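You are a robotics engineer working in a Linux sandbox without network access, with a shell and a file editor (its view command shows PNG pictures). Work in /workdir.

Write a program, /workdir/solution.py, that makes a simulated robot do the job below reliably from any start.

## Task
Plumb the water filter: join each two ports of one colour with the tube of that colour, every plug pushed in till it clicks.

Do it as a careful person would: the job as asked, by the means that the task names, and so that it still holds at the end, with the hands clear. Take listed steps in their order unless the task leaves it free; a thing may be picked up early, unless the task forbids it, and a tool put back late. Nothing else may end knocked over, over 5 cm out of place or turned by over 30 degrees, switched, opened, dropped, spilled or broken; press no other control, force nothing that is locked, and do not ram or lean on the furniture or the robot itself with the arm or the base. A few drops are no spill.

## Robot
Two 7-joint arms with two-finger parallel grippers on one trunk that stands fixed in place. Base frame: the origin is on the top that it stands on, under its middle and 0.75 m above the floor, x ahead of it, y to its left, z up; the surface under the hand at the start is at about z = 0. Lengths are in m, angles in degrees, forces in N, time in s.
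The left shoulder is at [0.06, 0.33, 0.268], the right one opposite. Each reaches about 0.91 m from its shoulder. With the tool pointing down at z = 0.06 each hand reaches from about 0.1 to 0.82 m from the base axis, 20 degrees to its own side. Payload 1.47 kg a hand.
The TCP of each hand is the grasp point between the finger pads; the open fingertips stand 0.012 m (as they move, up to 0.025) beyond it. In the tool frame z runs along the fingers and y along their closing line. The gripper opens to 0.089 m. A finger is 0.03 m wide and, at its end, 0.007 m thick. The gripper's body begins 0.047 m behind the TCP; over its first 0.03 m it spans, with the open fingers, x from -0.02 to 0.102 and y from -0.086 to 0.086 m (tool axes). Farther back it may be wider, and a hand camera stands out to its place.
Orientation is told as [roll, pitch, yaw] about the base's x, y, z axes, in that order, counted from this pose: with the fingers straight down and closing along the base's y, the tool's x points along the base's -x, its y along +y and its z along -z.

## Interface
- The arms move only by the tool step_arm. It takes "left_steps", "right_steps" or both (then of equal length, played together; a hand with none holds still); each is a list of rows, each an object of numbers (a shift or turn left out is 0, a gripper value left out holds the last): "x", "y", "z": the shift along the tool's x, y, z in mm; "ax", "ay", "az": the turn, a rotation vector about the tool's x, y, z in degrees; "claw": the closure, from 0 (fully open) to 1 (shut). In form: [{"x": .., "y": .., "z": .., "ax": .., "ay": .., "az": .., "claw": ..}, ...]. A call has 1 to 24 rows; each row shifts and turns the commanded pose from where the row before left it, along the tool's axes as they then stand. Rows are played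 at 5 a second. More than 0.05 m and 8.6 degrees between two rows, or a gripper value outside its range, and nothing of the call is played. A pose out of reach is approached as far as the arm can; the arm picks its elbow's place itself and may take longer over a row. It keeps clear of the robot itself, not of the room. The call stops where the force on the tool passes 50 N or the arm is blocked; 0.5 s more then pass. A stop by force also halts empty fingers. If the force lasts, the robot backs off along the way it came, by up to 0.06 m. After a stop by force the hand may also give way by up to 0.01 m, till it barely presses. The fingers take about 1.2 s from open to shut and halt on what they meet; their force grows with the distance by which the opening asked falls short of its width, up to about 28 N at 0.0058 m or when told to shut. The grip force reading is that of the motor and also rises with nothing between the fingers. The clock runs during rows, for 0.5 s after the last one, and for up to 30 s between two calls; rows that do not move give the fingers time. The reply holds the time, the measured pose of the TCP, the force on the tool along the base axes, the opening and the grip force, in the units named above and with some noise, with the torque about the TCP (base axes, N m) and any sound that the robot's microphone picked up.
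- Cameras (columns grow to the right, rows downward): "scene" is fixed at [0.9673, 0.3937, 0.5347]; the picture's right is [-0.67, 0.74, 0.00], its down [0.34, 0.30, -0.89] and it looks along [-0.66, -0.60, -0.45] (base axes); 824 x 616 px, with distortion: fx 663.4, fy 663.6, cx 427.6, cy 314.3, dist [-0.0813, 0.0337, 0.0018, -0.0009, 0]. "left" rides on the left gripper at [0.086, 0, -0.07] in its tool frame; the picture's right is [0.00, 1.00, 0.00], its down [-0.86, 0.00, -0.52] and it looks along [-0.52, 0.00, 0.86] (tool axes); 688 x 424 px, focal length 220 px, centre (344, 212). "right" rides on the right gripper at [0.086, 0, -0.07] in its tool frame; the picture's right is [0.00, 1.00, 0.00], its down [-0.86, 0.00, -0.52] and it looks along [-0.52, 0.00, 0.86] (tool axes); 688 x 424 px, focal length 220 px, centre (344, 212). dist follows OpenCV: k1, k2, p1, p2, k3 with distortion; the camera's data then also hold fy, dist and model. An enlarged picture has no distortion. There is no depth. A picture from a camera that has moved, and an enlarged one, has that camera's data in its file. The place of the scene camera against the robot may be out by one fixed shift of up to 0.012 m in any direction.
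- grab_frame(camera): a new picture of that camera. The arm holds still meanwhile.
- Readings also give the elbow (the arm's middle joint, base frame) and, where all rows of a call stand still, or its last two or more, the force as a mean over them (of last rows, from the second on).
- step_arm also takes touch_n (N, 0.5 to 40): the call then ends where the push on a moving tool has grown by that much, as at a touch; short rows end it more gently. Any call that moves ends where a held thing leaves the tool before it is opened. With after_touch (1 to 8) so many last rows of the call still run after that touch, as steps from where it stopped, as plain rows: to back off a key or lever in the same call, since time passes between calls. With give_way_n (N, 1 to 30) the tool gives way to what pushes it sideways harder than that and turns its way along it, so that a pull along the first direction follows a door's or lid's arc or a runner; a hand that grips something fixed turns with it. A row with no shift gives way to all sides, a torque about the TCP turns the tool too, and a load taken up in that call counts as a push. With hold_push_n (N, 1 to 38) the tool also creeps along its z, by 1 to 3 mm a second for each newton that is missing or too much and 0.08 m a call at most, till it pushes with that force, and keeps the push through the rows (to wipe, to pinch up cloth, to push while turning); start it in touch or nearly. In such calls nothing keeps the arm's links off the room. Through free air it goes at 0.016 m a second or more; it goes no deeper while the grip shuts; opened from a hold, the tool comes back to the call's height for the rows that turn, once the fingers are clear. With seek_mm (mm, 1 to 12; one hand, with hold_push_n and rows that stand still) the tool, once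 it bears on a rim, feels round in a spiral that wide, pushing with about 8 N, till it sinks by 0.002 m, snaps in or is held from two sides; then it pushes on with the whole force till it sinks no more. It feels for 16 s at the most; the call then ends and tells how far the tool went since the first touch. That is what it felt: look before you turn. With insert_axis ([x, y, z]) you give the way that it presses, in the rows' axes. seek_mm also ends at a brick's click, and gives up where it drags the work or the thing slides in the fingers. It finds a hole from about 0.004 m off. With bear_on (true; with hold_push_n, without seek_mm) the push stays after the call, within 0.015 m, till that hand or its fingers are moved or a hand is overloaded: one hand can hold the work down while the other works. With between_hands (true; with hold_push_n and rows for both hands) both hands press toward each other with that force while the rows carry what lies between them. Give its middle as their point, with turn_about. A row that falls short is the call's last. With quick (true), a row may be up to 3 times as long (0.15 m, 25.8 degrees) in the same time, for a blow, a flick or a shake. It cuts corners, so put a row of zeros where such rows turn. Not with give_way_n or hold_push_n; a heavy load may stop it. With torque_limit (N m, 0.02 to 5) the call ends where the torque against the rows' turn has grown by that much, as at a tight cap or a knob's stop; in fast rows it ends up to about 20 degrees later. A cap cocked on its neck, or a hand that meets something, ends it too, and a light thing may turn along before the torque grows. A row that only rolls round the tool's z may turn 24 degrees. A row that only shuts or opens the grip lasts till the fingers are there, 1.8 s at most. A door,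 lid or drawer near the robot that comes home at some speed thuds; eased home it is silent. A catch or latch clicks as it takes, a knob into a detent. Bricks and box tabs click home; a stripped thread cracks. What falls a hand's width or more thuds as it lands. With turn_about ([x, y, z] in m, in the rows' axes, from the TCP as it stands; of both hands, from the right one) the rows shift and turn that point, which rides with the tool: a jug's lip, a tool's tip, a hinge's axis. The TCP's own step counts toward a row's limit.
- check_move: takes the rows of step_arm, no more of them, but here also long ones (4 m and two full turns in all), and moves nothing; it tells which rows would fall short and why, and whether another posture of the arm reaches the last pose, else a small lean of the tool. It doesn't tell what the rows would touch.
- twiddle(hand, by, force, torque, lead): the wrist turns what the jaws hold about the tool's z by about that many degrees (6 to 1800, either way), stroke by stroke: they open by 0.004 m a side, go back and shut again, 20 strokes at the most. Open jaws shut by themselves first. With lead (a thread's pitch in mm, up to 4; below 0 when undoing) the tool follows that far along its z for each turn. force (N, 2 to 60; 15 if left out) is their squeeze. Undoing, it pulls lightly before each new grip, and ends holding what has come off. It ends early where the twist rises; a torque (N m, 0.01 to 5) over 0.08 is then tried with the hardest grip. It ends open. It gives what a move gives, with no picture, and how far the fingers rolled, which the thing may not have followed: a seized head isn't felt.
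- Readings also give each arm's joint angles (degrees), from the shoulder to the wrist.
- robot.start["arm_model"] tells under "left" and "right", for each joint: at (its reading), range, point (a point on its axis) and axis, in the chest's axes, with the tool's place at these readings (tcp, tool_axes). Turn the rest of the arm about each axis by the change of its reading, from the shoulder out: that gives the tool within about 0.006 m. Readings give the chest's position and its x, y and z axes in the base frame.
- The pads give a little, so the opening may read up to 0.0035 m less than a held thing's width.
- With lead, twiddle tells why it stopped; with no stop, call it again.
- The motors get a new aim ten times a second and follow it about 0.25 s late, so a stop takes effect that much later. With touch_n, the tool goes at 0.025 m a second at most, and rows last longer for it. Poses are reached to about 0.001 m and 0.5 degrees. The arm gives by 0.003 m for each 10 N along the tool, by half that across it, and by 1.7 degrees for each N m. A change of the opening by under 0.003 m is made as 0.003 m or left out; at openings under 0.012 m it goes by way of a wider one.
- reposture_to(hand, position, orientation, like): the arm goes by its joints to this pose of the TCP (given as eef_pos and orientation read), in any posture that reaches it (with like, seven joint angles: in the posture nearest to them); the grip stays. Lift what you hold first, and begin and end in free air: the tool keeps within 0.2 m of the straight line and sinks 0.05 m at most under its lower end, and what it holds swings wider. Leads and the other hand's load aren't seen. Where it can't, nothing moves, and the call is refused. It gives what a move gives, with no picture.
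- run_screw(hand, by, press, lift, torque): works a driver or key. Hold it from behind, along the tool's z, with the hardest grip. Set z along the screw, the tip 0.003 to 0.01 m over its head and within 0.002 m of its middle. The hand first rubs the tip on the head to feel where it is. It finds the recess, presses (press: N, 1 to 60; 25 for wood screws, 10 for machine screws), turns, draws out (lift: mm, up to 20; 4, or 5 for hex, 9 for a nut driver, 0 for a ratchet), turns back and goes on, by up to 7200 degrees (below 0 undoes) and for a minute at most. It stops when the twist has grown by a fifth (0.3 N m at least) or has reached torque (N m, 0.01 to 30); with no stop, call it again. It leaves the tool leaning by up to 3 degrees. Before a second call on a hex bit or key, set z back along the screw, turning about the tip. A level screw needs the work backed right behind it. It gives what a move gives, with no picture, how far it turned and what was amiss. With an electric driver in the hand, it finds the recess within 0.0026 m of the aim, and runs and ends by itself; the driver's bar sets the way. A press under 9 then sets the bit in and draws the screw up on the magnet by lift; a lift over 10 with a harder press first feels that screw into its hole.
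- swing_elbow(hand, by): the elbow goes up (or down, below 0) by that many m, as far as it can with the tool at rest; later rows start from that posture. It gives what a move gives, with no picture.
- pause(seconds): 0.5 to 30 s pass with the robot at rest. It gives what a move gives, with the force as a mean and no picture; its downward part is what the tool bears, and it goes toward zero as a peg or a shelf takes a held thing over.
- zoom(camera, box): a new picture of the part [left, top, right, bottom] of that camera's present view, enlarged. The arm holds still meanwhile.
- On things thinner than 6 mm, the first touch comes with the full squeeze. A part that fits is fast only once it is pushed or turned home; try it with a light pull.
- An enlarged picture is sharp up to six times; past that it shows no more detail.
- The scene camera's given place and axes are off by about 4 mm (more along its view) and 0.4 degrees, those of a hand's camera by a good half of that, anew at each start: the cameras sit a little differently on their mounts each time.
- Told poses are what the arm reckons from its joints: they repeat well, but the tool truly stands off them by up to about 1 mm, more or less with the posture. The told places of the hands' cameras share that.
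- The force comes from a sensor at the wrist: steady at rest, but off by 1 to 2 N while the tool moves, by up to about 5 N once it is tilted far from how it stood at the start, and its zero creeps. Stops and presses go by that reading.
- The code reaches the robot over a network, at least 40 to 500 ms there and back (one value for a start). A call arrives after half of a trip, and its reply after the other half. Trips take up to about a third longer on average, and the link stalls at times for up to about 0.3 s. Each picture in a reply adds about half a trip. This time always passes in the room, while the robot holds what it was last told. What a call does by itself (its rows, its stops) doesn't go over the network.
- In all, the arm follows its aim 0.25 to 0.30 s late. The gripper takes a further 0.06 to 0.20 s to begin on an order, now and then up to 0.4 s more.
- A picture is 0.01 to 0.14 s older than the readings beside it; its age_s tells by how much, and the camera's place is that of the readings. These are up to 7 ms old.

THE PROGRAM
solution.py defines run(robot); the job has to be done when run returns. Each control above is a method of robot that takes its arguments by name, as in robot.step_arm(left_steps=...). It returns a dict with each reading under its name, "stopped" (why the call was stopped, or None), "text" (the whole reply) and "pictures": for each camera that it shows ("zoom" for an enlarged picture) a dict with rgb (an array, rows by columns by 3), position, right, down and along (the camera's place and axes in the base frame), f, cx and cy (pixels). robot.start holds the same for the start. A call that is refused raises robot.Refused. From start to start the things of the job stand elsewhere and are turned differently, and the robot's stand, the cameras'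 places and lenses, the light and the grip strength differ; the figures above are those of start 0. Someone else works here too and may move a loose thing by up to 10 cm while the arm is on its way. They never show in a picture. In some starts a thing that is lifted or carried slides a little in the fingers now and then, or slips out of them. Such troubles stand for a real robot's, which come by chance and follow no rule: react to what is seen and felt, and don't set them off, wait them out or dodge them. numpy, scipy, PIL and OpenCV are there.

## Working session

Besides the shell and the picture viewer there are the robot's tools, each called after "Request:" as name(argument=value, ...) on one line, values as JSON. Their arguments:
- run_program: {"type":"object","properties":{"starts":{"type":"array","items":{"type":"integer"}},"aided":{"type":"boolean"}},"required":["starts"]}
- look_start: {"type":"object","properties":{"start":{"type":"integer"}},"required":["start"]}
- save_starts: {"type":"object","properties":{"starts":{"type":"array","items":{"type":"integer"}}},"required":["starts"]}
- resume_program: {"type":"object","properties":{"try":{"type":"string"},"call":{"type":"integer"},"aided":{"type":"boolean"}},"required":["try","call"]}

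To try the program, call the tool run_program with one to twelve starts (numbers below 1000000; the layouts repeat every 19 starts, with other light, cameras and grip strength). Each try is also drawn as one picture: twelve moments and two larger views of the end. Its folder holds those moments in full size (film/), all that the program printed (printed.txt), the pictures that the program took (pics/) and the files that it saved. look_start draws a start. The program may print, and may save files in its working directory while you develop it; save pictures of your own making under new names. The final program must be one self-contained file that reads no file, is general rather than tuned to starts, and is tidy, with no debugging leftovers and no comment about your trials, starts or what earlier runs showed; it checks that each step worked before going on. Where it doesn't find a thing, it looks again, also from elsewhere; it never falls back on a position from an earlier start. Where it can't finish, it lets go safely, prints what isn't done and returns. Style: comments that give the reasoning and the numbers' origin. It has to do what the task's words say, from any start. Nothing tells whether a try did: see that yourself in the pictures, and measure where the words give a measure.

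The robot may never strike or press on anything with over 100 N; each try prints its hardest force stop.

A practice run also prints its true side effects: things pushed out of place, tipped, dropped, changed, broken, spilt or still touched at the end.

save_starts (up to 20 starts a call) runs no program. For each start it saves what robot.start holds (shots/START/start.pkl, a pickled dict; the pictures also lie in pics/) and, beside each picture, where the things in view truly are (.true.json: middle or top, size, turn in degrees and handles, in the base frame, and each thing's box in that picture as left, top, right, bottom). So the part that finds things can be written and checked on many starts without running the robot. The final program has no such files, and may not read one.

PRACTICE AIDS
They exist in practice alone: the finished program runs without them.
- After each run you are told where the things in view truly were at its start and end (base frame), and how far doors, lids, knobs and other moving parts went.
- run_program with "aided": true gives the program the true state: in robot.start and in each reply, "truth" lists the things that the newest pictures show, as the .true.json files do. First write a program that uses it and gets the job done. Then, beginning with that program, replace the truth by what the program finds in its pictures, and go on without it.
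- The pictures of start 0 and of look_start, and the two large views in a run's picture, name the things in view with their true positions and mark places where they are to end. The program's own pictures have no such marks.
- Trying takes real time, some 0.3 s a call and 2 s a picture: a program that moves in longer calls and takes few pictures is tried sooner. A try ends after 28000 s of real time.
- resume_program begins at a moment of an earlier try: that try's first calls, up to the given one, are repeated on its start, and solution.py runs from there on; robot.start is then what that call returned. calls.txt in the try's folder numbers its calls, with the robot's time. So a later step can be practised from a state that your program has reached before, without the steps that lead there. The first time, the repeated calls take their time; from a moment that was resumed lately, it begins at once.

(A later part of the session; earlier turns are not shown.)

```bash
cd /workdir && cat dev/q4_job.py dev/q9_dev.py
```

```text
DOUBT = {2: "part", 3: "deaf", 5: "fake", 11: "fake"}  #dev
PATIENCE = 12
OPEN_GAP = 0.022
FINGERTIP = 0.0245
GRIP_BACK = 0.005
LEAN = 4.0
LOW_Z, HIGH_Z = 0.105, 0.34
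PLUG_GAP, TUBE_GAP = (0.011, 0.0162), (0.0038, 0.0075)
HIGH_REACH, LOW_REACH = 0.6, 0.69
WIDE_BOX, CLOSE_BOX, HELD_BOX = (120, 5, 568, 281), (229, 130, 459, 272), (263, 222, 425, 322)
PORTS_BOX = (194, 44, 494, 229)
HAND = np.array([(x, side * y, z) for side in (-1, 1) for x, y, z in (
    (-0.015, 0.02, 0.025), (0.015, 0.02, 0.025), (-0.02, 0.035, -0.02), (0.02, 0.035, -0.02), (-0.02, 0.065, -0.047),
    (0.102, 0.065, -0.047), (-0.04, 0.065, -0.1), (0.04, 0.065, -0.1), (-0.04, 0.03, -0.083), (0.12, 0.03, -0.08))])


class Retry(Exception):
    """A step did not work; the job goes on with a new survey."""


def log(*a):
    print(*[np.round(x, 1) if isinstance(x, (np.ndarray, float, np.floating)) else x for x in a], flush=True)


class Job:
    def __init__(self, robot):
        self.robot, self.rig = robot, Rig(robot)
        self.arms, self.state = self.rig.arms, self.rig.state
        self.filter = self.colours = self.bench = self.seam = self.held = self.held_gap = None
        self.tubes, self.plans, self.order = [], [], []
        self.joined, self.unsure, self.checked = set(), set(), set()
        self.failures, self.rests = [], []
        self.setbacks, self.prepared = 0, False

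    def other(self, arm):
        return self.arms[arm is self.arms[0]]

    def lookout(self, arm, along=0.46):
        out, aside = ((0.0, 0.0), (0.04, 0.04), (-0.02, 0.08))[self.setbacks % 3]
        return self.filter.place(0.12 + out, min(arm.side * (along + aside), self.wall - 0.18), 0.29), self.filter.angle, -10.0

    @property
    def wall(self):
        return 0.64 if self.bench is None else self.filter.local(self.bench[1])[1]

    # Seeing

    def look_down(self, along):
        self.rig.move({arm: [self.lookout(arm, along)] for arm in self.arms})
        for arm in self.arms:
            arm.set_upright()
        return [arm.look(WIDE_BOX) for arm in self.arms]

    def search_filter(self):
        """Looks for the row of ports with the hands' cameras, from farther and farther ahead."""
        for ahead in (0.4, 0.48, 0.56):
            self.rig.move({arm: [(np.array([ahead, arm.side * 0.2, 0.3]), 0.0, 0.0)] for arm in self.arms})
            unit = match_filter([arm.look() for arm in self.arms])
            if unit:
                return unit
        raise Retry("the filter is not seen")

    def prepare(self):
        scene = View(self.robot.grab_frame(camera="scene")["pictures"]["scene"])
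        self.filter = match_filter([scene]) or self.search_filter()
        views = self.look_down(0.25)
        for arm, view in zip(self.arms, views):
            arm.balance = view.balance
        self.colours = read_colours(views + [scene], self.filter)
        self.filter = match_filter(views, self.colours) or self.search_filter()
        log("".join(COLOURS[c][0] for c in self.colours))
        for arm in self.arms:
            self.calibrate(arm)
        self.measure_bench()

    def calibrate(self, arm):
        unit = self.filter
        middle = np.clip(arm.side * 0.12, *(arm.shoulder[1] - unit.middle[1] + np.array([-0.25, 0.25])))
        sights = []
        for out, along, z, turn, lean in ((0.2, 0, 0.2, 0, 22), (0.13, -0.08, 0.1, -35, 15), (0.13, 0.08, 0.1, 35, 15),
                                          (0.06, 0, 0.095, 0, 10)):
            pose = unit.place(out, middle + along, z), unit.angle + turn, lean
            self.rig.move({arm: [pose], self.other(arm): [self.lookout(self.other(arm))]})
            view = arm.look()
            seen = see_ports(view, unit, self.colours)
            if seen:
                sights.append((view, seen))

        def residuals(p):
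            errors = [p[4:7] / 0.01, p[7:] / 0.017, [(p[3] - PORT_Z) / 0.003]]
            for view, seen in sights:
                view.correct(p[4:])
                errors.append(disc_errors(view, Filter(*p[:4]), seen))
            return np.concatenate(errors)

        fit = least_squares(residuals, [*unit.middle[:2], unit.angle, PORT_Z, *np.zeros(6)], loss="soft_l1",
                            f_scale=0.5, x_scale=[0.001, 0.001, 0.1] + [0.001] * 7)
        self.filter, arm.fix = Filter(*fit.x[:4]), fit.x[4:]
        print(arm.name, "fix", np.round(arm.fix, 5).tolist(), "bal", np.round(arm.balance.astype(float), 3).tolist())  #dev
        log("cal", [len(s) for _, s in sights], "rms um", fit.fun[7:].std() * 1000, self.filter.middle * 1000, self.filter.angle)
        arm.move(arm.shifted(UP * 0.1))

    def locate_filter(self, views):
        for search in (False, True):
            unit = match_filter(views, self.colours) if search else self.filter
            if unit is None:
                break
            sights = [(view, seen) for view in views if (seen := see_ports(view, unit, self.colours))]
            if sum(len(seen) for _, seen in sights) < 2:
                continue

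            def residuals(p):
                return np.concatenate([disc_errors(view, Filter(*p), seen) for view, seen in sights]
                                      + [[(p[3] - PORT_Z) / 0.003, (p[2] - unit.angle) / 3]])

            fit = least_squares(residuals, [*unit.middle[:2], unit.angle, PORT_Z], loss="soft_l1", f_scale=0.5,
                                x_scale=[0.001, 0.001, 0.1, 0.001])
            log("   filter", fit.x[[0, 1, 3]] * 1000, round(fit.x[2], 2), [len(s) for _, s in sights], "rms um", int(fit.fun[:-2].std() * 1000), "searched" * bool(search))
            if abs(fit.x[3] - PORT_Z) < 0.008:
                self.filter = Filter(*fit.x)
                return True
        log("   filter not seen")
        return False

    def table_plan(self, views, height, low, high):
        """A plan of what lies on the table. The filter is blanked, and so is the plug of a half-joined tube that
        sits in it. Joined tubes hang in the air and are drawn from their own height."""
        plan = Plan(views, height, low, high, raised=[tube.colour for tube in self.tubes if not tube.open])
        out, along = self.filter.local(plan.points)
        plan.layers[:, (out < 0.003) & (np.abs(along) < 0.37)] = 0
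        for view in views:
            share = (view.origin[2] - PORT_Z) / (view.origin[2] - height)
            out, along = self.filter.local(view.origin + (plan.points - view.origin) * share)
            for port in self.joined:
                if self.tubes[self.colours[port]].open:
                    plan.layers[self.colours[port], (out < BODY + 0.004) & (np.abs(along - port_along(port)) < 0.011)] = 0
        return plan

    def measure_bench(self):
        """How far tubes may be laid along the filter, each way: as far as the wooden top goes, and on to the next
        table if that is level. At the wood's edge the excess of red over blue falls by 0.25 or more of their sum
        within 40 mm; sheen and shade change it by 0.03 at most."""
        steps, ends = np.arange(0.36, 0.82, 0.005), []
        for arm, view in zip(self.arms, self.look_down(0.46)):
            points = np.array([[self.filter.place(out, arm.side * step, 0.0) for out in np.arange(0, 0.25, 0.01)] for step in steps])
            red, _, blue = (view.sample(points) * view.balance).transpose(2, 0, 1)
            warmth = np.quantile((red - blue) / (red + blue + 1), 0.8, axis=1)
            fall = np.convolve(warmth, np.repeat([-0.25, 0.25], 4), "valid")
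            ends.append(arm.side * steps[fall.argmax() + 4 if fall.max() > 0.1 else -1])
        self.bench = np.array([self.filter.place(0.1, end, 0.0) for end in sorted(ends)])
        self.seam, arm = self.bench[0].copy(), self.arms[1]
        spot = self.seam - self.filter.along * 0.1
        arm.grip(OPEN_GAP)
        arm.move((spot + UP * 0.2, self.filter.angle, 0.0), (spot + UP * 0.06, self.filter.angle, 0.0))
        if arm.feel(-UP * 0.045, 3.0, creep=0.02) and abs(arm.position[2] - FINGERTIP) < 0.005:
            self.bench[0] -= self.filter.along * 0.27
        log("bench", np.array(ends) * 1000, "next table z", arm.position[2] * 1000)
        self.withdraw()

    def survey(self):
        views = self.look_down(0.16)
        self.locate_filter(views)
        views += self.look_down(0.46)
        for port in self.joined - self.checked:
            seated = max(plug_in_port(view, self.filter, port, self.colours[port]) for view in views)
            if seated < 0.7: log("!! seated", port, seated * 100)  #dev
            if seated < 0.25:
                self.unsure.add(port)
        self.tubes = [Tube(colour, [port for port in range(PORTS) if self.colours[port] == colour], self.joined)
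                      for colour in range(WHITE)]
        self.plans, found = [], []
        sides = np.array([view.origin[1] for view in views])
        for index, view in enumerate(views):
            plan = self.table_plan([view], REST_Z, view.origin - [0.3, 0.31, 0], view.origin + [0.17, 0.31, 0])
            self.plans.append(plan)
            own = (np.abs(plan.points[..., 1:2] - sides).argmin(-1) == index) & (self.filter.local(plan.points)[0] < 0.34)
            for upper, lower in crossings(plan.solid, own):
                if self.tubes[upper].open:
                    self.tubes[lower].under.add(self.tubes[upper])
            for tube, mask in zip(self.tubes, plan.solid):
                tube.cells = np.r_[tube.cells, self.filter.flat(plan.points[::2, ::2][(own & (mask > 0))[::2, ::2]])]
                for plug in find_plugs(plan, tube.colour) if tube.open else []:
                    plug.clutter, plug.stem_clutter = clutter(plan, plug), stem_clutter(plan, plug)
                    found.append((plug.score - 0.5 * abs(plug.middle[1] - view.origin[1]), plug))
        for _, plug in sorted(found, key=lambda entry: -entry[0]):
            tube = self.tubes[plug.colour]
            if plug.score > 0.65 and len(tube.plugs) < len(tube.open) and len(tube.cells) and all(
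                    np.linalg.norm(plug.middle - other.middle) > 0.011 for other in tube.plugs):
                tube.plugs.append(plug)
        arcs = self.obstacles(tube for tube in self.tubes if not tube.open)
        for tube in self.tubes:
            for plug, mate in zip(tube.plugs, tube.plugs[::-1]):
                plug.roofed = crowding(arcs, footprint(self.filter.flat(plug.middle), plug.angle - self.filter.angle))
                rest = self.filter.place(*tube.cells.mean(0), 0.0) if mate is plug else mate.middle + 0.08 * mate.back
                plug.side = np.copysign(1, np.cross(plug.back + mate.back, plug.middle + 0.08 * plug.back - rest)[2])
        log(f"t={self.state['clock']:.0f} call {getattr(self.robot, 'calls', 0)} survey")
        for tube in self.tubes:  #dev
            if tube.open: log("     ", COLOURS[tube.colour], len(tube.cells), "under", "".join(COLOURS[t.colour][0] for t in tube.under), "|", " | ".join(self.tell(p) + f" c{p.clutter:.2f}/{p.stem_clutter:.2f} r{p.roofed:.1f} {p.side:+.0f}" for p in tube.plugs))  #dev

    def look_over(self):
        """A last, closer look at all plugs from 22 degrees off the vertical, in case one has come unlatched."""
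        unit = self.filter
        self.rig.move({arm: [(unit.place(0.02, arm.side * 3 * PORT_PITCH, 0.28), unit.angle, 10.0)] for arm in self.arms})
        views = [arm.look(PORTS_BOX) for arm in self.arms]
        self.locate_filter(views)
        log("!! over", [int(100 * stem_hidden(views[port < PORTS // 2], self.filter, port)) for port in range(PORTS)])
        self.unsure |= {port for port in self.joined - self.checked if stem_hidden(views[port < PORTS // 2], self.filter, port) < 0.62}

    def tell(self, p):  #dev
        d, s = self.filter.local(p.middle)  #dev
        return f"{COLOURS[p.colour][0]} d{d*1000:.0f} s{s*1000:.0f} a{wrap(p.angle - self.filter.angle):.0f} q{p.score:.2f}"  #dev

    # Deciding

    def obstacles(self, tubes):
        return cKDTree(np.concatenate([NOWHERE] + [tube.cells for tube in tubes]))

    def others(self, tube):
        return self.obstacles(other for other in self.tubes if other is not tube)

    def covers(self, arm, point, reach):
        """Whether the point is within that level distance of the shoulder and clear of the other, waiting hand."""
        return np.linalg.norm((point - arm.shoulder)[:2]) < reach and arm.side * self.filter.local(point)[1] > -0.22

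    def serves(self, arm, port):
        return arm.side * port_along(port) > -0.18 and self.covers(arm, self.filter.port(port) + self.filter.out * 0.05, 0.62)

    def direct(self, point, port):
        """Whether one arm can take a plug from this point to the port."""
        return any(self.serves(arm, port) and self.covers(arm, point, LOW_REACH) for arm in self.arms)

    def failed(self, plug):
        return sum(other.colour == plug.colour and np.linalg.norm((other.middle - plug.middle)[:2]) < 0.012
                   for other in self.failures)

    def difficulty(self, plug):
        """From 0 for a plug that lies free; from 1 on it isn't tried."""
        return 5 * plug.clutter + 0.4 * plug.roofed + max(0.85 - plug.score, 0) + 0.6 * self.failed(plug)

    def next_tube(self):
        """(tube, port): the port is None where the tube has to be moved aside."""
        handicap = {port: 0.4 for port in range(PORTS)}
        for tube in self.tubes:
            for plug in tube.plugs:
                port = tube.port_for(plug)
                handicap[port] = 0.3 * min(self.difficulty(plug), 1) + 0.2 * (not self.direct(plug.middle, port))
        self.order = [(tube, tube.open[0], port_along(np.array(tube.ports))) for tube in self.tubes if len(tube.open) == 1]
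        self.order += best_order(self.tubes, handicap)
        log("   order", " ".join(f"{COLOURS[t.colour][0]}{p}" for t, p, _ in self.order))
        if not self.order:
            raise Retry("a tube is not seen")
        first, port, zone = self.order[0]
        loose = [tube for tube, _, _ in self.order if len(tube.open) == 2]
        blockers = [tube for tube in loose if tube.blocks(first, zone)]
        if len(first.open) == 1 or not blockers:
            return first, port
        tube = blockers[-1]
        for _ in loose:
            tube = next((upper for upper in loose if upper in tube.under and tube not in upper.under), tube)
        return tube, None

    def rested(self, tube, along, within):
        """How often the tube has been laid down about there: a place that didn't help is not chosen again and again."""
        return sum(colour == tube.colour and abs(rest - along) < within for colour, rest in self.rests)

    def waiting_places(self, tube):
        """[(cost, (out, along))], the best first, for the free plug of a half-joined tube."""
        places = landings(tube.mate(tube.open[0]), tube.open[0], self.others(tube))
        return sorted((cost + 0.3 * self.rested(tube, spot[1], 0.005), spot) for cost, spot in places)

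    def resting_place(self, arm, tube, side):
< truncated lines 274-498 >
...filter's middle."""
        above = pose[0] * [1, 1, 0] + UP * LOW_Z, *pose[1:]
        arm.move(above, step=0.02)
        if not self.locate_filter([arm.look()]):
            inward = -np.sign(self.filter.local(arm.aim)[1]) * self.filter.along
            arm.move(arm.shifted(inward * 0.04 + (self.filter.out + UP) * 0.02), step=0.02)
            if not self.locate_filter([arm.look()]):
                raise Retry("the ports are not seen")
            arm.move(above, step=0.02)

    def insert(self, arm, port):
        self.hover(arm, self.facing(port, 0.012))
        self.check_hold(arm)
        self.steady(self.other(arm), port)
        for _ in range(2):
            position, angle, lean = self.facing(port, 0.012)
            arm.move((position * [1, 1, 0] + UP * arm.aim[2], angle, lean), (position + UP * 0.005, angle, lean), step=0.02)
            self.locate_filter([arm.look()])
            for on_face in (False, True):
                self.measure_held(arm, on_face)
                if on_face:
                    arm.move(arm.shifted(self.filter.out * 0.004))
                arm.move(self.facing(port, 0.003), within=0.0008)
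                if self.push(arm, port):
                    return
                if port in self.unsure:
                    raise Retry("the stem went in, but no click was heard")
        raise Retry("the stem did not find the port")

    def recheck(self, port):
        """Feels for a plug in a port that is in doubt and, with this fresh grip, pushes it as far as it goes."""
        self.unsure.remove(port)
        arm = min(self.arms, key=lambda arm: np.linalg.norm(self.filter.port(port) - arm.shoulder) - self.serves(arm, port))
        log(">> recheck", port, arm.name)

        def plug():
            return Plug(self.colours[port], self.filter.port(port) + self.filter.out * (BODY / 2 + 0.005), self.filter.angle)

        arm.grip(OPEN_GAP)
        self.hover(arm, self.grasp_pose(plug(), self.filter.angle))
        self.steady(self.other(arm), port)
        self.grasp(arm, plug(), self.grasp_pose(plug(), self.filter.angle))
        self.joined.discard(port)
        self.check_hold(arm)
        self.push(arm, port)
        self.joined.add(port)
        self.checked.add(port)
        self.unsure.discard(port)

    def take_back(self, arm):
        """Lifts a plug that did not go in, and lets the other hand leave the filter."""
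        self.relax(arm)
        self.lift(arm, LOW_Z)
        holder = self.other(arm)
        if holder.aim[2] < 0.2:
            holder.move(holder.shifted(UP * 0.05), holder.shifted(UP * 0.18 + self.filter.out * 0.1), self.lookout(holder))

    def withdraw(self):
        """Both hands let go and rise. They open wide just over the arcs, so that no tube stays hooked on them."""
        for arm in sorted(self.arms, key=lambda arm: arm.read("finger_gap")):
            self.relax(arm)
            if arm.read("finger_gap") < OPEN_GAP - 0.004:
                arm.grip(OPEN_GAP)
            if arm.aim[2] < 0.2 and self.filter:
                out = self.filter.local(arm.aim)[0]
                away = self.filter.out * np.clip(0.026 - out, 0, 0.012) * (arm.aim[2] < TOP_Z)
                clear = arm.aim * [1, 1, 0] + self.filter.out * max(0.075 - out, 0)
                arm.move(arm.shifted(away), arm.shifted(away + UP * 0.05),
                         (clear + UP * max(arm.aim[2] + 0.05, 0.12), arm.angle, arm.lean), step=0.025)
                arm.grip(FULL_GAP)
                arm.move((clear + UP * 0.24, arm.angle, arm.lean))
            elif arm.read("finger_gap") < FULL_GAP - 0.01:
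                arm.grip(FULL_GAP)

    def move_tube(self, tube, port):
        """Takes the tube by a plug, to `port` if that can be done and else to a resting place.
        False if no plug can be taken."""
        options = []
        for plug in tube.plugs:
            for arm in self.arms:
                if self.difficulty(plug) < 1 and self.covers(arm, plug.middle, LOW_REACH + 0.04):
                    cost = self.difficulty(plug) + 0.1 * np.linalg.norm(plug.middle - arm.shoulder)
                    if port == tube.port_for(plug) and self.serves(arm, port):
                        options.append((cost - 0.4, plug, arm, None))
                    elif len(tube.open) == 1:
                        options.append((cost + 1, plug, arm, self.waiting_places(tube)[0][1]))
                    else:
                        extra, spot = self.resting_place(arm, tube, plug.side)
                        options.append((cost + extra, plug, arm, spot))
        for cost, plug, arm, spot in sorted(options, key=lambda option: option[0]):
            angle = self.approach(arm, plug, 0, self.grasp_pose)
            if angle is not None:
                log(">>", self.tell(plug), arm.name, f"cost {cost:.2f}", "to", port if spot is None else np.array(spot) * 1000)
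                self.failures.append(plug)
                self.pick(arm, plug, angle)
                self.failures.pop()
                if spot is None:
                    self.join(arm, tube, port)
                else:
                    self.set_aside(arm, tube, spot)
                return True
        return False

    def set_aside(self, arm, tube, spot):
        """Lays the held plug down. That of a half-joined tube is turned as it would come to rest by itself;
        laid square, it would slide off to the filter's foot."""
        self.rests.append((tube.colour, spot[1]))
        if len(tube.open) == 2:
            self.carry(arm, spot)
            self.lay_down(arm, spot)
        else:
            self.lay_down(arm, (max(spot[0] + 0.01, 0.05), spot[1]), splay(spot[1] - port_along(tube.mate(tube.open[0]))))

    def join(self, arm, tube, port):
        """Plugs in the held plug. If that fails it is laid down, to be taken afresh."""
        mate, obstacles = tube.mate(port), self.others(tube)
        if len(tube.open) == 2:
            crowd, (out, along) = landings(port, mate, obstacles)[0]
            way = np.sign(mate - port)
            log("   landing", out * 1000, along * 1000, "crowd", crowd * 100)
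            self.carry(arm, (max(out, 0.06), port_along(port) + (along - port_along(port) - way * TRAIL) / 0.88))
        try:
            self.insert(arm, port)
            log("   HOME", port)  #dev
        except Retry:
            if port in self.unsure:
                raise
            self.take_back(arm)
            if len(tube.open) == 2:
                spots = [(0.065, along - way * gap) for gap in np.arange(0.05, 0.14, 0.01)]
                self.lay_down(arm, min(spots, key=lambda spot: crowding(obstacles, footprint(spot))))
            else:
                self.set_aside(arm, tube, self.waiting_places(tube)[0][1])
            raise

    def uncross(self, tube):
        """Plugs that lie hooked in a V leave room only at their stems. The upper one lifts free; which that is
        doesn't show, so they take turns. False if no stem can be taken."""
        turn = (-1) ** sum(colour == tube.colour for colour, _ in self.rests)
        for plug in sorted(tube.plugs, key=lambda plug: turn * plug.side):
            if len(tube.open) < 2 or plug.stem_clutter > 0.1 or plug.score < 0.8 or self.failed(plug) > 1:
                continue
            arms = [arm for arm in self.arms if self.covers(arm, plug.middle, LOW_REACH)]
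            for arm in sorted(arms, key=lambda arm: self.resting_place(arm, tube, plug.side)[0]):
                angle = self.approach(arm, plug, 0, self.stem_pose)
                if angle is not None:
                    out, along = self.resting_place(arm, tube, plug.side)[1]
                    log(">> stem", self.tell(plug), arm.name, "to", out * 1000, along * 1000)
                    self.failures.append(plug)
                    seen = self.inspect(arm, plug, angle)
                    self.pinch(arm, self.stem_pose(seen, angle + wrap(seen.angle - plug.angle)), 0.0135)
                    self.lift(arm, LOW_Z)
                    self.set_aside(arm, tube, (max(out, 0.085), along))
                    return True
        return False

    def pinch(self, arm, pose, gap):
        """Takes a stem or the tube itself, from that opening."""
        arm.grip(gap)
        self.reach_down(arm, pose)
        arm.grip(0.002)
        log("   gap", arm.read("finger_gap") * 1000)
        self.held_gap = TUBE_GAP
        self.check_hold(arm)

    def take_stretch(self, tube, near):
        """Closes the fingers on the tube itself, near that point; gives the arm and the piece that it holds."""
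        plan = min(self.plans, key=lambda plan: abs(plan.points[..., 1].mean() - near[1]))
        stretch = find_stretch(plan, tube.colour, near, [other.middle for other in self.failures])
        if stretch is None:
            raise Retry(f"the {COLOURS[tube.colour]} tube is not seen")
        self.failures.append(stretch)
        stretch.angle += 180 * (stretch.back @ (stretch.middle - near) < 0)
        arms = sorted(self.arms, key=lambda arm: np.linalg.norm(stretch.middle - arm.shoulder))
        ways = ((arm, self.approach(arm, stretch, turn, self.grasp_pose)) for turn in (0, 180) for arm in arms
                if self.covers(arm, stretch.middle, LOW_REACH + 0.04))
        arm, angle = next((way for way in ways if way[1] is not None), (None, None))
        if arm is None:
            raise Retry("that piece of the tube can't be reached")
        log(">> tug", self.tell(stretch), arm.name)
        views = self.close_views(arm, stretch, angle)
        plans = (self.table_plan(views, z, stretch.middle - 0.04, stretch.middle + 0.04) for z in np.arange(TUBE_R, 0.045, 0.004))
        seen = max(filter(None, (find_stretch(plan, tube.colour, stretch.middle) for plan in plans)),
                   key=lambda piece: piece.score, default=None)
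        if seen is None:
            raise Retry("the tube is no longer where it was seen")
        log("   close", self.tell(seen), "z", seen.middle[2] * 1000)
        height = max(seen.middle[2] - 0.012, 0.0) + FINGERTIP + 0.001
        self.pinch(arm, (seen.middle * [1, 1, 0] + UP * height, angle + wrap(2 * (seen.angle - angle)) / 2, 0.0), 0.016)
        self.failures.pop()
        return arm, seen

    def tug(self, tube):
        """Moves a tube by the tube itself when the fingers can't get at a plug."""
        unit = self.filter
        plug = min(tube.plugs, key=self.difficulty, default=None)
        if plug:
            near = plug.middle
        elif len(tube.cells):
            near = unit.place(*tube.free_end(), 0.0)
        else:
            raise Retry(f"the {COLOURS[tube.colour]} tube is not seen")
        arm, piece = self.take_stretch(tube, near)
        if len(tube.open) == 2:
            out, along = self.resting_place(arm, tube, plug.side if plug else 1)[1]
            self.lift(arm, LOW_Z)
            log("   shift to", out * 1000, along * 1000)
            self.set_aside(arm, tube, (min(out + np.linalg.norm(piece.middle - near), 0.18), along))
        else:
            self.drag(arm, tube, piece, min(np.linalg.norm((piece.middle - near)[:2]), 0.1))

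    def drag(self, arm, tube, piece, behind):
        """Pulls the free plug of a half-joined tube, held `behind` m behind it, along the table to a waiting place.
        From anywhere else the tube would spring back. The pull stays well under the 9 N that a latch holds."""
        unit, obstacles, options = self.filter, self.others(tube), []
        for cost, (out, along) in self.waiting_places(tube):
            skew = splay(along - port_along(tube.mate(tube.open[0])))
            goal = np.array([out + 0.01, along]) + behind * heading(skew)[:2]
            options.append((cost + crowding(obstacles, np.linspace(unit.flat(piece.middle), goal, 6)[2:]), along, skew, goal))
        cost, along, skew, goal = min(options, key=lambda option: option[0])
        self.rests.append((tube.colour, along))
        turn = np.clip(wrap(2 * (unit.angle + skew - piece.angle)) / 2, -30, 30)
        log("   shift to", along * 1000, goal * 1000, "turn", turn, "cost", cost * 100)
        arm.move(arm.shifted(UP * 0.004))
        self.rig.play({arm: arm.plan([(unit.place(*goal, arm.aim[2]), arm.angle + turn, 0.0)], 0.004)}, touch_n=5.0)
        arm.feel(UP * (FINGERTIP + 0.001 - arm.aim[2]), 3.0, creep=0.003)
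        arm.grip(OPEN_GAP)

    def advance(self):
        """One round: hands clear, a fresh survey, and one plug or tube handled."""
        self.withdraw()
        if not self.prepared:
            self.prepare()
            self.prepared = True
        self.survey()
        if len(self.joined) == PORTS:
            self.look_over()
        if self.unsure:
            self.recheck(min(self.unsure))
        elif len(self.joined) < PORTS:
            tube, port = self.next_tube()
            if not (self.move_tube(tube, port) or self.uncross(tube)):
                self.tug(tube)
        else:
            return True
        return False

    def plumb(self):
        idle = most = 0
        last = []  #dev
        while idle < PATIENCE:
            try:
                if self.advance():
                    break
                last = []  #dev
            except (Retry, Blocked, self.robot.Refused) as trouble:
                log("!!", trouble)
                self.setbacks += 1
                last.append(str(trouble))  #dev
                if len(last) >= 7 or last.count(last[-1]) >= 5: break  #dev
            idle = 0 if len(self.joined) > most else idle + 1
            most = max(most, len(self.joined))
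        try:
            self.withdraw()
        except (Blocked, self.robot.Refused) as trouble:
            print("The hands are not clear:", trouble)
        for port in sorted(set(range(PORTS)) - (self.joined - self.unsure)):
            colour = "" if self.colours is None else f" ({COLOURS[self.colours[port]]})"
            print(f"Not done: port {port + 1} from the robot's right{colour} has no plug clicked in.")
        log("joined", len(self.joined), sorted(self.joined), "t", self.state["clock"], "elbows", [int(1000 * a.back) for a in self.arms])


def run(robot):
    Job(robot).plumb()


class Counter:
    def __init__(self, robot):
        self.r, self.calls, self.start, self.Refused = robot, 0, robot.start, robot.Refused
    def __getattr__(self, name):
        f = getattr(self.r, name)
        def g(**k):
            self.calls += 1
            return f(**k)
        return g
_run = run
def run(robot):
    import sys, io, traceback
    np.set_printoptions(precision=1, suppress=True, linewidth=200)
    real = sys.stdout
    with open("log.txt", "w") as f:
        sys.stdout = f
        try:
            _run(Counter(robot))
        except Exception:
            traceback.print_exc(file=f)
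        finally:
            sys.stdout = real
    lines = open("log.txt").read().split("\n")
    print("\n".join([l[:90] for l in lines if l.startswith("!!")][:6] + [l[:150] for l in lines[-3:]]))
```

```bash
cd /workdir && sed -n 270,502p dev/q4_job.py
```

```text
        places = landings(tube.mate(tube.open[0]), tube.open[0], self.others(tube))
        return sorted((cost + 0.3 * self.rested(tube, spot[1], 0.005), spot) for cost, spot in places)

    def resting_place(self, arm, tube, side):
        """(cost, (out, along)) of the best place for this arm to lay a loose tube down by the plug on that side."""
        rank = [step[0] for step in self.order].index(tube)
        port, obstacles = self.order[rank][1], self.others(tube)
        overlap = {other: 0.15 for other in self.tubes if not other.open}
        overlap.update({step[0]: 0.6 if index < rank else 0.3 for index, step in enumerate(self.order) if index != rank})
        first, seam = self.filter.local(np.array([self.bench[0], self.seam]))[1]
        options = [(np.inf, (0.1, 0.0))]
        for along in np.arange(first + 0.11, self.wall - 0.12 - TRAIL * (side < 0), 0.01):
            beside = along - side * TRAIL
            low, high = min(along, beside) - 0.025, max(along, beside) + 0.025
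            shared = 0.05 * abs(along - port_along(port)) + 0.2 * (min(abs(along - seam), abs(beside - seam)) < 0.025)
            shared += sum(0.25 if index else 2.0 for index, (_, _, zone) in enumerate(self.order[:rank])
                          if low < zone[1] and high > zone[0])
            shared += 0.3 * self.rested(tube, along, 0.03)
            for out in (0.06, 0.085, 0.11, 0.135, 0.16):
                point = self.filter.place(out, along, 0.0)
                if self.covers(arm, point, HIGH_REACH + 0.03):
                    cost = shared + 0.3 * abs(out - 0.085) + (0.2 if rank else 2.0) * (not self.direct(point, port))
                    cost += crowding(obstacles, footprint((out, along))) + 0.3 * crowding(obstacles, footprint((out, beside)))
                    cost += sum(price for other, price in overlap.items() if other.lies_in(low, high, out - 0.03, out + 0.2))
                    options.append((cost, (out, along)))
        return min(options)

    def hand_is_clear(self, position, angle, lean):
        points = position + HAND @ tool_axes(angle, lean).T
        out, along = self.filter.local(points)
        low = ((out < 0.004) & (points[:, 2] < 0.086)) | ((out < -0.026) & (points[:, 2] < 0.24))
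        return not ((low & (np.abs(along) < 0.39)) | (along > self.wall - 0.015)).any()

    def grasp_pose(self, plug, angle):
        """Square to the plug, or turned and leaning up to 9 degrees off if the hand clears the filter only so."""
        square = LEAN + np.clip(-plug.pitch, -20, 15)
        for share in np.linspace(0, 1, 5):
            turned = angle - share * np.clip(wrap(angle - self.filter.angle), -9, 9)
            lean = square + share * max(LEAN + 9 - square, 0)
            pose = plug.middle + plug.back * GRIP_BACK - tool_axes(turned, lean)[:, 2] * (FINGERTIP - 0.006), turned, lean
            if self.hand_is_clear(*pose):
                break
        return pose

    def close_looks(self, plug, angle):
        above = plug.middle * [1, 1, 0] + heading(angle) * 0.012 + UP * 0.1
        return [(above + heading(angle + 90) * side, angle, 8.0) for side in (-0.022, 0.022)]

    def stem_pose(self, plug, angle):
        """Upright over the stem, with the fingers' rear edges 6.5 mm before the plug's body."""
        return (plug.middle - plug.back * (BODY / 2 + 0.0215)) * [1, 1, 0] + UP * (FINGERTIP + 0.001), angle, 0.0

    def approach(self, arm, plug, turn, pose_for):
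        """The hand's angle for taking the plug, `turn` degrees from the plug's own; None if it can't."""
        bearing = arm.bearing(plug.middle)
        angle = bearing + wrap(plug.angle + turn - bearing)
        poses = self.close_looks(plug, angle) + [pose_for(plug, angle)]
        if abs(angle - bearing) < 160 and all(self.hand_is_clear(*pose) for pose in poses) and arm.reaches(*poses):
            return angle
        return None

    # Handling

    def close_views(self, arm, plug, angle):
        views = []
        arm.grip(OPEN_GAP)
        for pose in self.close_looks(plug, angle):
            arm.move(pose)
            views.append(arm.look(CLOSE_BOX))
        return views

    def inspect(self, arm, plug, angle):
        views, best = self.close_views(arm, plug, angle), None
        for height in np.arange(REST_Z, 0.04, 0.006):
            plan = self.table_plan(views, height, plug.middle - 0.07, plug.middle + 0.07)
            for other in find_plugs(plan, plug.colour):
                other.score -= 4 * np.linalg.norm((other.tip - plug.tip)[:2]) + abs(wrap(other.angle - plug.angle)) / 300
                if best is None or other.score > best.score:
                    best = other
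        if best is None or best.score < 0.5 or np.linalg.norm((best.middle - plug.middle)[:2]) > 0.03:
            raise Retry("the plug is no longer where it was seen")
        fitted = fit_plug(views, best, self.filter)
        fitted.score = best.score  #dev
        log("   close", self.tell(fitted), "z", fitted.middle[2] * 1000, "pitch", fitted.pitch, "seen", fitted.seen * 100,
            "clutter", 100 * clutter(self.table_plan(views, REST_Z, plug.middle - 0.07, plug.middle + 0.07), fitted))
        return fitted

    def reach_down(self, arm, pose):
        """Lowers the open fingers to the pose, by feel from above the joined plugs; gives how far short they stopped."""
        above = max(0.08 - pose[0][2], 0.02)
        arm.move((pose[0] + UP * above, *pose[1:]), within=0.001)
        touched = arm.feel(pose[0] - UP * 0.0015 - arm.aim, 3.0, creep=0.006)
        log("   down", touched, (arm.position - pose[0]) * 1000, "z", arm.position[2] * 1000, arm.force)
        return arm.position[2] - pose[0][2]

    def lift(self, arm, z):
        """Backs a little away from the filter first: a lying stem can be under its front edge."""
        away = self.filter.out * np.clip(0.06 - self.filter.local(arm.aim)[0], 0, 0.02)
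        arm.move(arm.shifted(away + UP * 0.002), ((arm.aim + away) * [1, 1, 0] + UP * z, arm.angle, arm.lean), step=0.02)

    def check_hold(self, arm):
        if not self.held_gap[0] < arm.read("finger_gap") < self.held_gap[1]:
            log("   gap", arm.read("finger_gap") * 1000)
            raise Retry("the fingers do not hold what they should")

    def grasp(self, arm, plug, pose):
        if self.reach_down(arm, pose) > 0.0035 + 0.015 * abs(np.sin(np.radians(pose[2]))):
            raise Retry("a finger came down on something")
        arm.grip(0.0)
        middle, back = arm.axes.T @ (plug.middle - arm.position), arm.axes.T @ plug.back
        self.held_gap = PLUG_GAP
        self.held = plug.colour, middle * [1, 0, 1], back * [1, 0, 1] / np.linalg.norm(back[[0, 2]])
        log("   gap", arm.read("finger_gap") * 1000, "held", middle * 1000, arm.force)

    def pick(self, arm, plug, angle):
        seen = self.inspect(arm, plug, angle)
        pose = self.grasp_pose(seen, angle + wrap(seen.angle - plug.angle))
        if pose[2] > LEAN + 2: log("   leaning", pose[2], "turned", wrap(pose[1] - seen.angle))  #dev
        self.grasp(arm, seen, pose)
        self.check_hold(arm)
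        self.lift(arm, LOW_Z)
        self.check_hold(arm)

    def carry(self, arm, spot):
        """Takes a loose tube, hanging from one plug, over the others; ends low over the spot."""
        def high(point):
            offset = (point - arm.shoulder) * [1, 1, 0]
            return arm.shoulder * [1, 1, 0] + offset * min(HIGH_REACH / np.linalg.norm(offset), 1) + UP * HIGH_Z

        unit = self.filter
        start, over = np.maximum(unit.flat(arm.aim), (0.06, -np.inf)), unit.place(*spot, 0.0) - unit.out * 0.04
        caught = arm.feel(high(unit.place(*start, 0.0)) - arm.aim, 10.0, step=0.02)
        log("   high", arm.force, arm.read("finger_gap") * 1000)
        if "held thing left" in self.state["text"]:
            raise Retry("the tube slipped from the fingers")
        if caught:
            self.lay_down(arm, start, arm.angle - unit.angle)
            raise Retry("the tube is caught on something")
        self.check_hold(arm)
        arm.glide(high(over), unit.angle, LEAN)
        self.check_hold(arm)
        arm.glide(over + UP * 0.23, unit.angle, LEAN, step=0.015)
        arm.glide(unit.place(*spot, LOW_Z), unit.angle, LEAN, step=0.02)
        self.check_hold(arm)

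    def lay_down(self, arm, spot, skew=0.0):
        point, angle = self.filter.place(*spot, 0.0), self.filter.angle + skew
        arm.move((point + UP * LOW_Z, angle, LEAN), (point + UP * 0.075, angle, LEAN), step=0.02)
        arm.feel(-UP * 0.05, 3.0, creep=0.009)
        log("   laid z", arm.position[2] * 1000)
        arm.grip(OPEN_GAP)

    def held_plug(self, arm):
        colour, middle, back = self.held
        back = arm.axes @ back
        return Plug(colour, arm.position + arm.axes @ middle, angle_of(back), np.degrees(np.arcsin(back[2])))

    def measure_held(self, arm, on_face=False):
        view, plug = arm.look(HELD_BOX), self.held_plug(arm)
        shift, match = find_tip(view, plug)
        if match < 0.6 or np.linalg.norm(shift) > 0.004:
            log("   tip match", match * 100, shift * 1000)
            raise Retry("the plug has slid in the fingers")
        if on_face:
            shift = view.on_plane(view.project(plug.tip + shift), self.filter.middle, self.filter.out) - plug.tip
        self.held = plug.colour, self.held[1] + arm.axes.T @ shift, self.held[2]
        log("   in hand", self.held[1] * 1000, "tip moved", shift * 1000, "match", int(match * 100), "gap", arm.read("finger_gap") * 1000)

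    def facing(self, port, distance):
        """The hand's pose that has the held plug square to the port, its tip `distance` from the face."""
        _, middle, back = self.held
        lean = float(np.clip(np.degrees(np.arctan2(-back[2], back[0])), 0, 30))
        tip = tool_axes(self.filter.angle, lean) @ (middle - back * (BODY / 2 + STEM))
        return self.filter.port(port) + UP * 0.0007 + self.filter.out * distance - tip, self.filter.angle, lean

    def steady(self, arm, port):
        along = port_along(port)
        if arm.side * along > -0.12:
            return
        spot = self.filter.place(-0.02, np.clip(along - 0.25 * np.sign(along), -0.06, 0.03), TOP_Z + 0.03)
        arm.move((spot + UP * 0.18 + self.filter.out * 0.04, self.filter.angle, 0.0), (spot, self.filter.angle, 0.0))
        rest = arm.force[2]
        if not arm.feel(-UP * 0.03, 3.0, creep=0.018):
            raise Retry("the filter's top was not felt")
        force = arm.force[2] - rest
        for _ in range(5):
            if force > 18:
                break
            force = arm.lean_on(-UP * min((22 - force) / 4000, 0.004))[2] - rest
        log("   steady z", arm.position[2] * 1000, "force", force, "elbow", arm.read("elbow") * 1000)

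    def depth(self, arm):
        """How far the held plug's tip is behind the filter's face."""
        return -self.filter.local(self.held_plug(arm).tip)[0]

    def push(self, arm, port):
        """Pushes the stem in step by step, giving way sideways; True at the click."""
        self.unsure.add(port)
        out = self.filter.out
        rest, force, clicked = arm.lean_on(0 * out), np.zeros(3), False
        trace = []  #dev
        mode = DOUBT.pop(len(self.joined), None)  #dev
        for _ in range(25):
            force = arm.lean_on(-out * 0.002 + np.clip((force - out * (force @ out)) / 4000, -0.001, 0.001)) - rest
            depth = self.depth(arm)
            clicked = depth > 0.008 and ("snap" in self.state["text"] or "click" in self.state["text"])
            trace.append(f"{depth*1000:.1f}:{force @ out:.0f}" + "*" * bool(clicked))  #dev
            if mode == "deaf": clicked = False  #dev
            if mode in ("part", "fake") and depth > 0.0072 and force @ out > 7.5:  #dev
                clicked = clicked or mode == "fake"  #dev
                break  #dev
            if clicked or force @ out > (11 if depth < 0.004 else 28) or depth > STEM + 0.007:
                break
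        log("   push", " ".join(trace), "side", force, "" if clicked else "FAILED", mode or "")
        log("   offset", np.array([self.filter.out, self.filter.along, UP]) @ (self.held_plug(arm).tip - self.filter.port(port)) * 1000)
        if clicked:
            self.joined.add(port)
        if clicked or depth < 0.004:
            self.unsure.remove(port)
        self.relax(arm)
        return clicked

    def relax(self, arm):
        """Takes the strain out of an arm that presses, so that it doesn't jump when it lets go."""
        if np.linalg.norm(arm.force) > 4:
            arm.lean_on(arm.position - arm.aim)

    def hover(self, arm, pose):
        """Goes over that pose and finds the ports afresh, from there or else from nearer to the filter's middle."""
        above = pose[0] * [1, 1, 0] + UP * LOW_Z, *pose[1:]
        arm.move(above, step=0.02)
        if not self.locate_filter([arm.look()]):
            inward = -np.sign(self.filter.local(arm.aim)[1]) * self.filter.along
```

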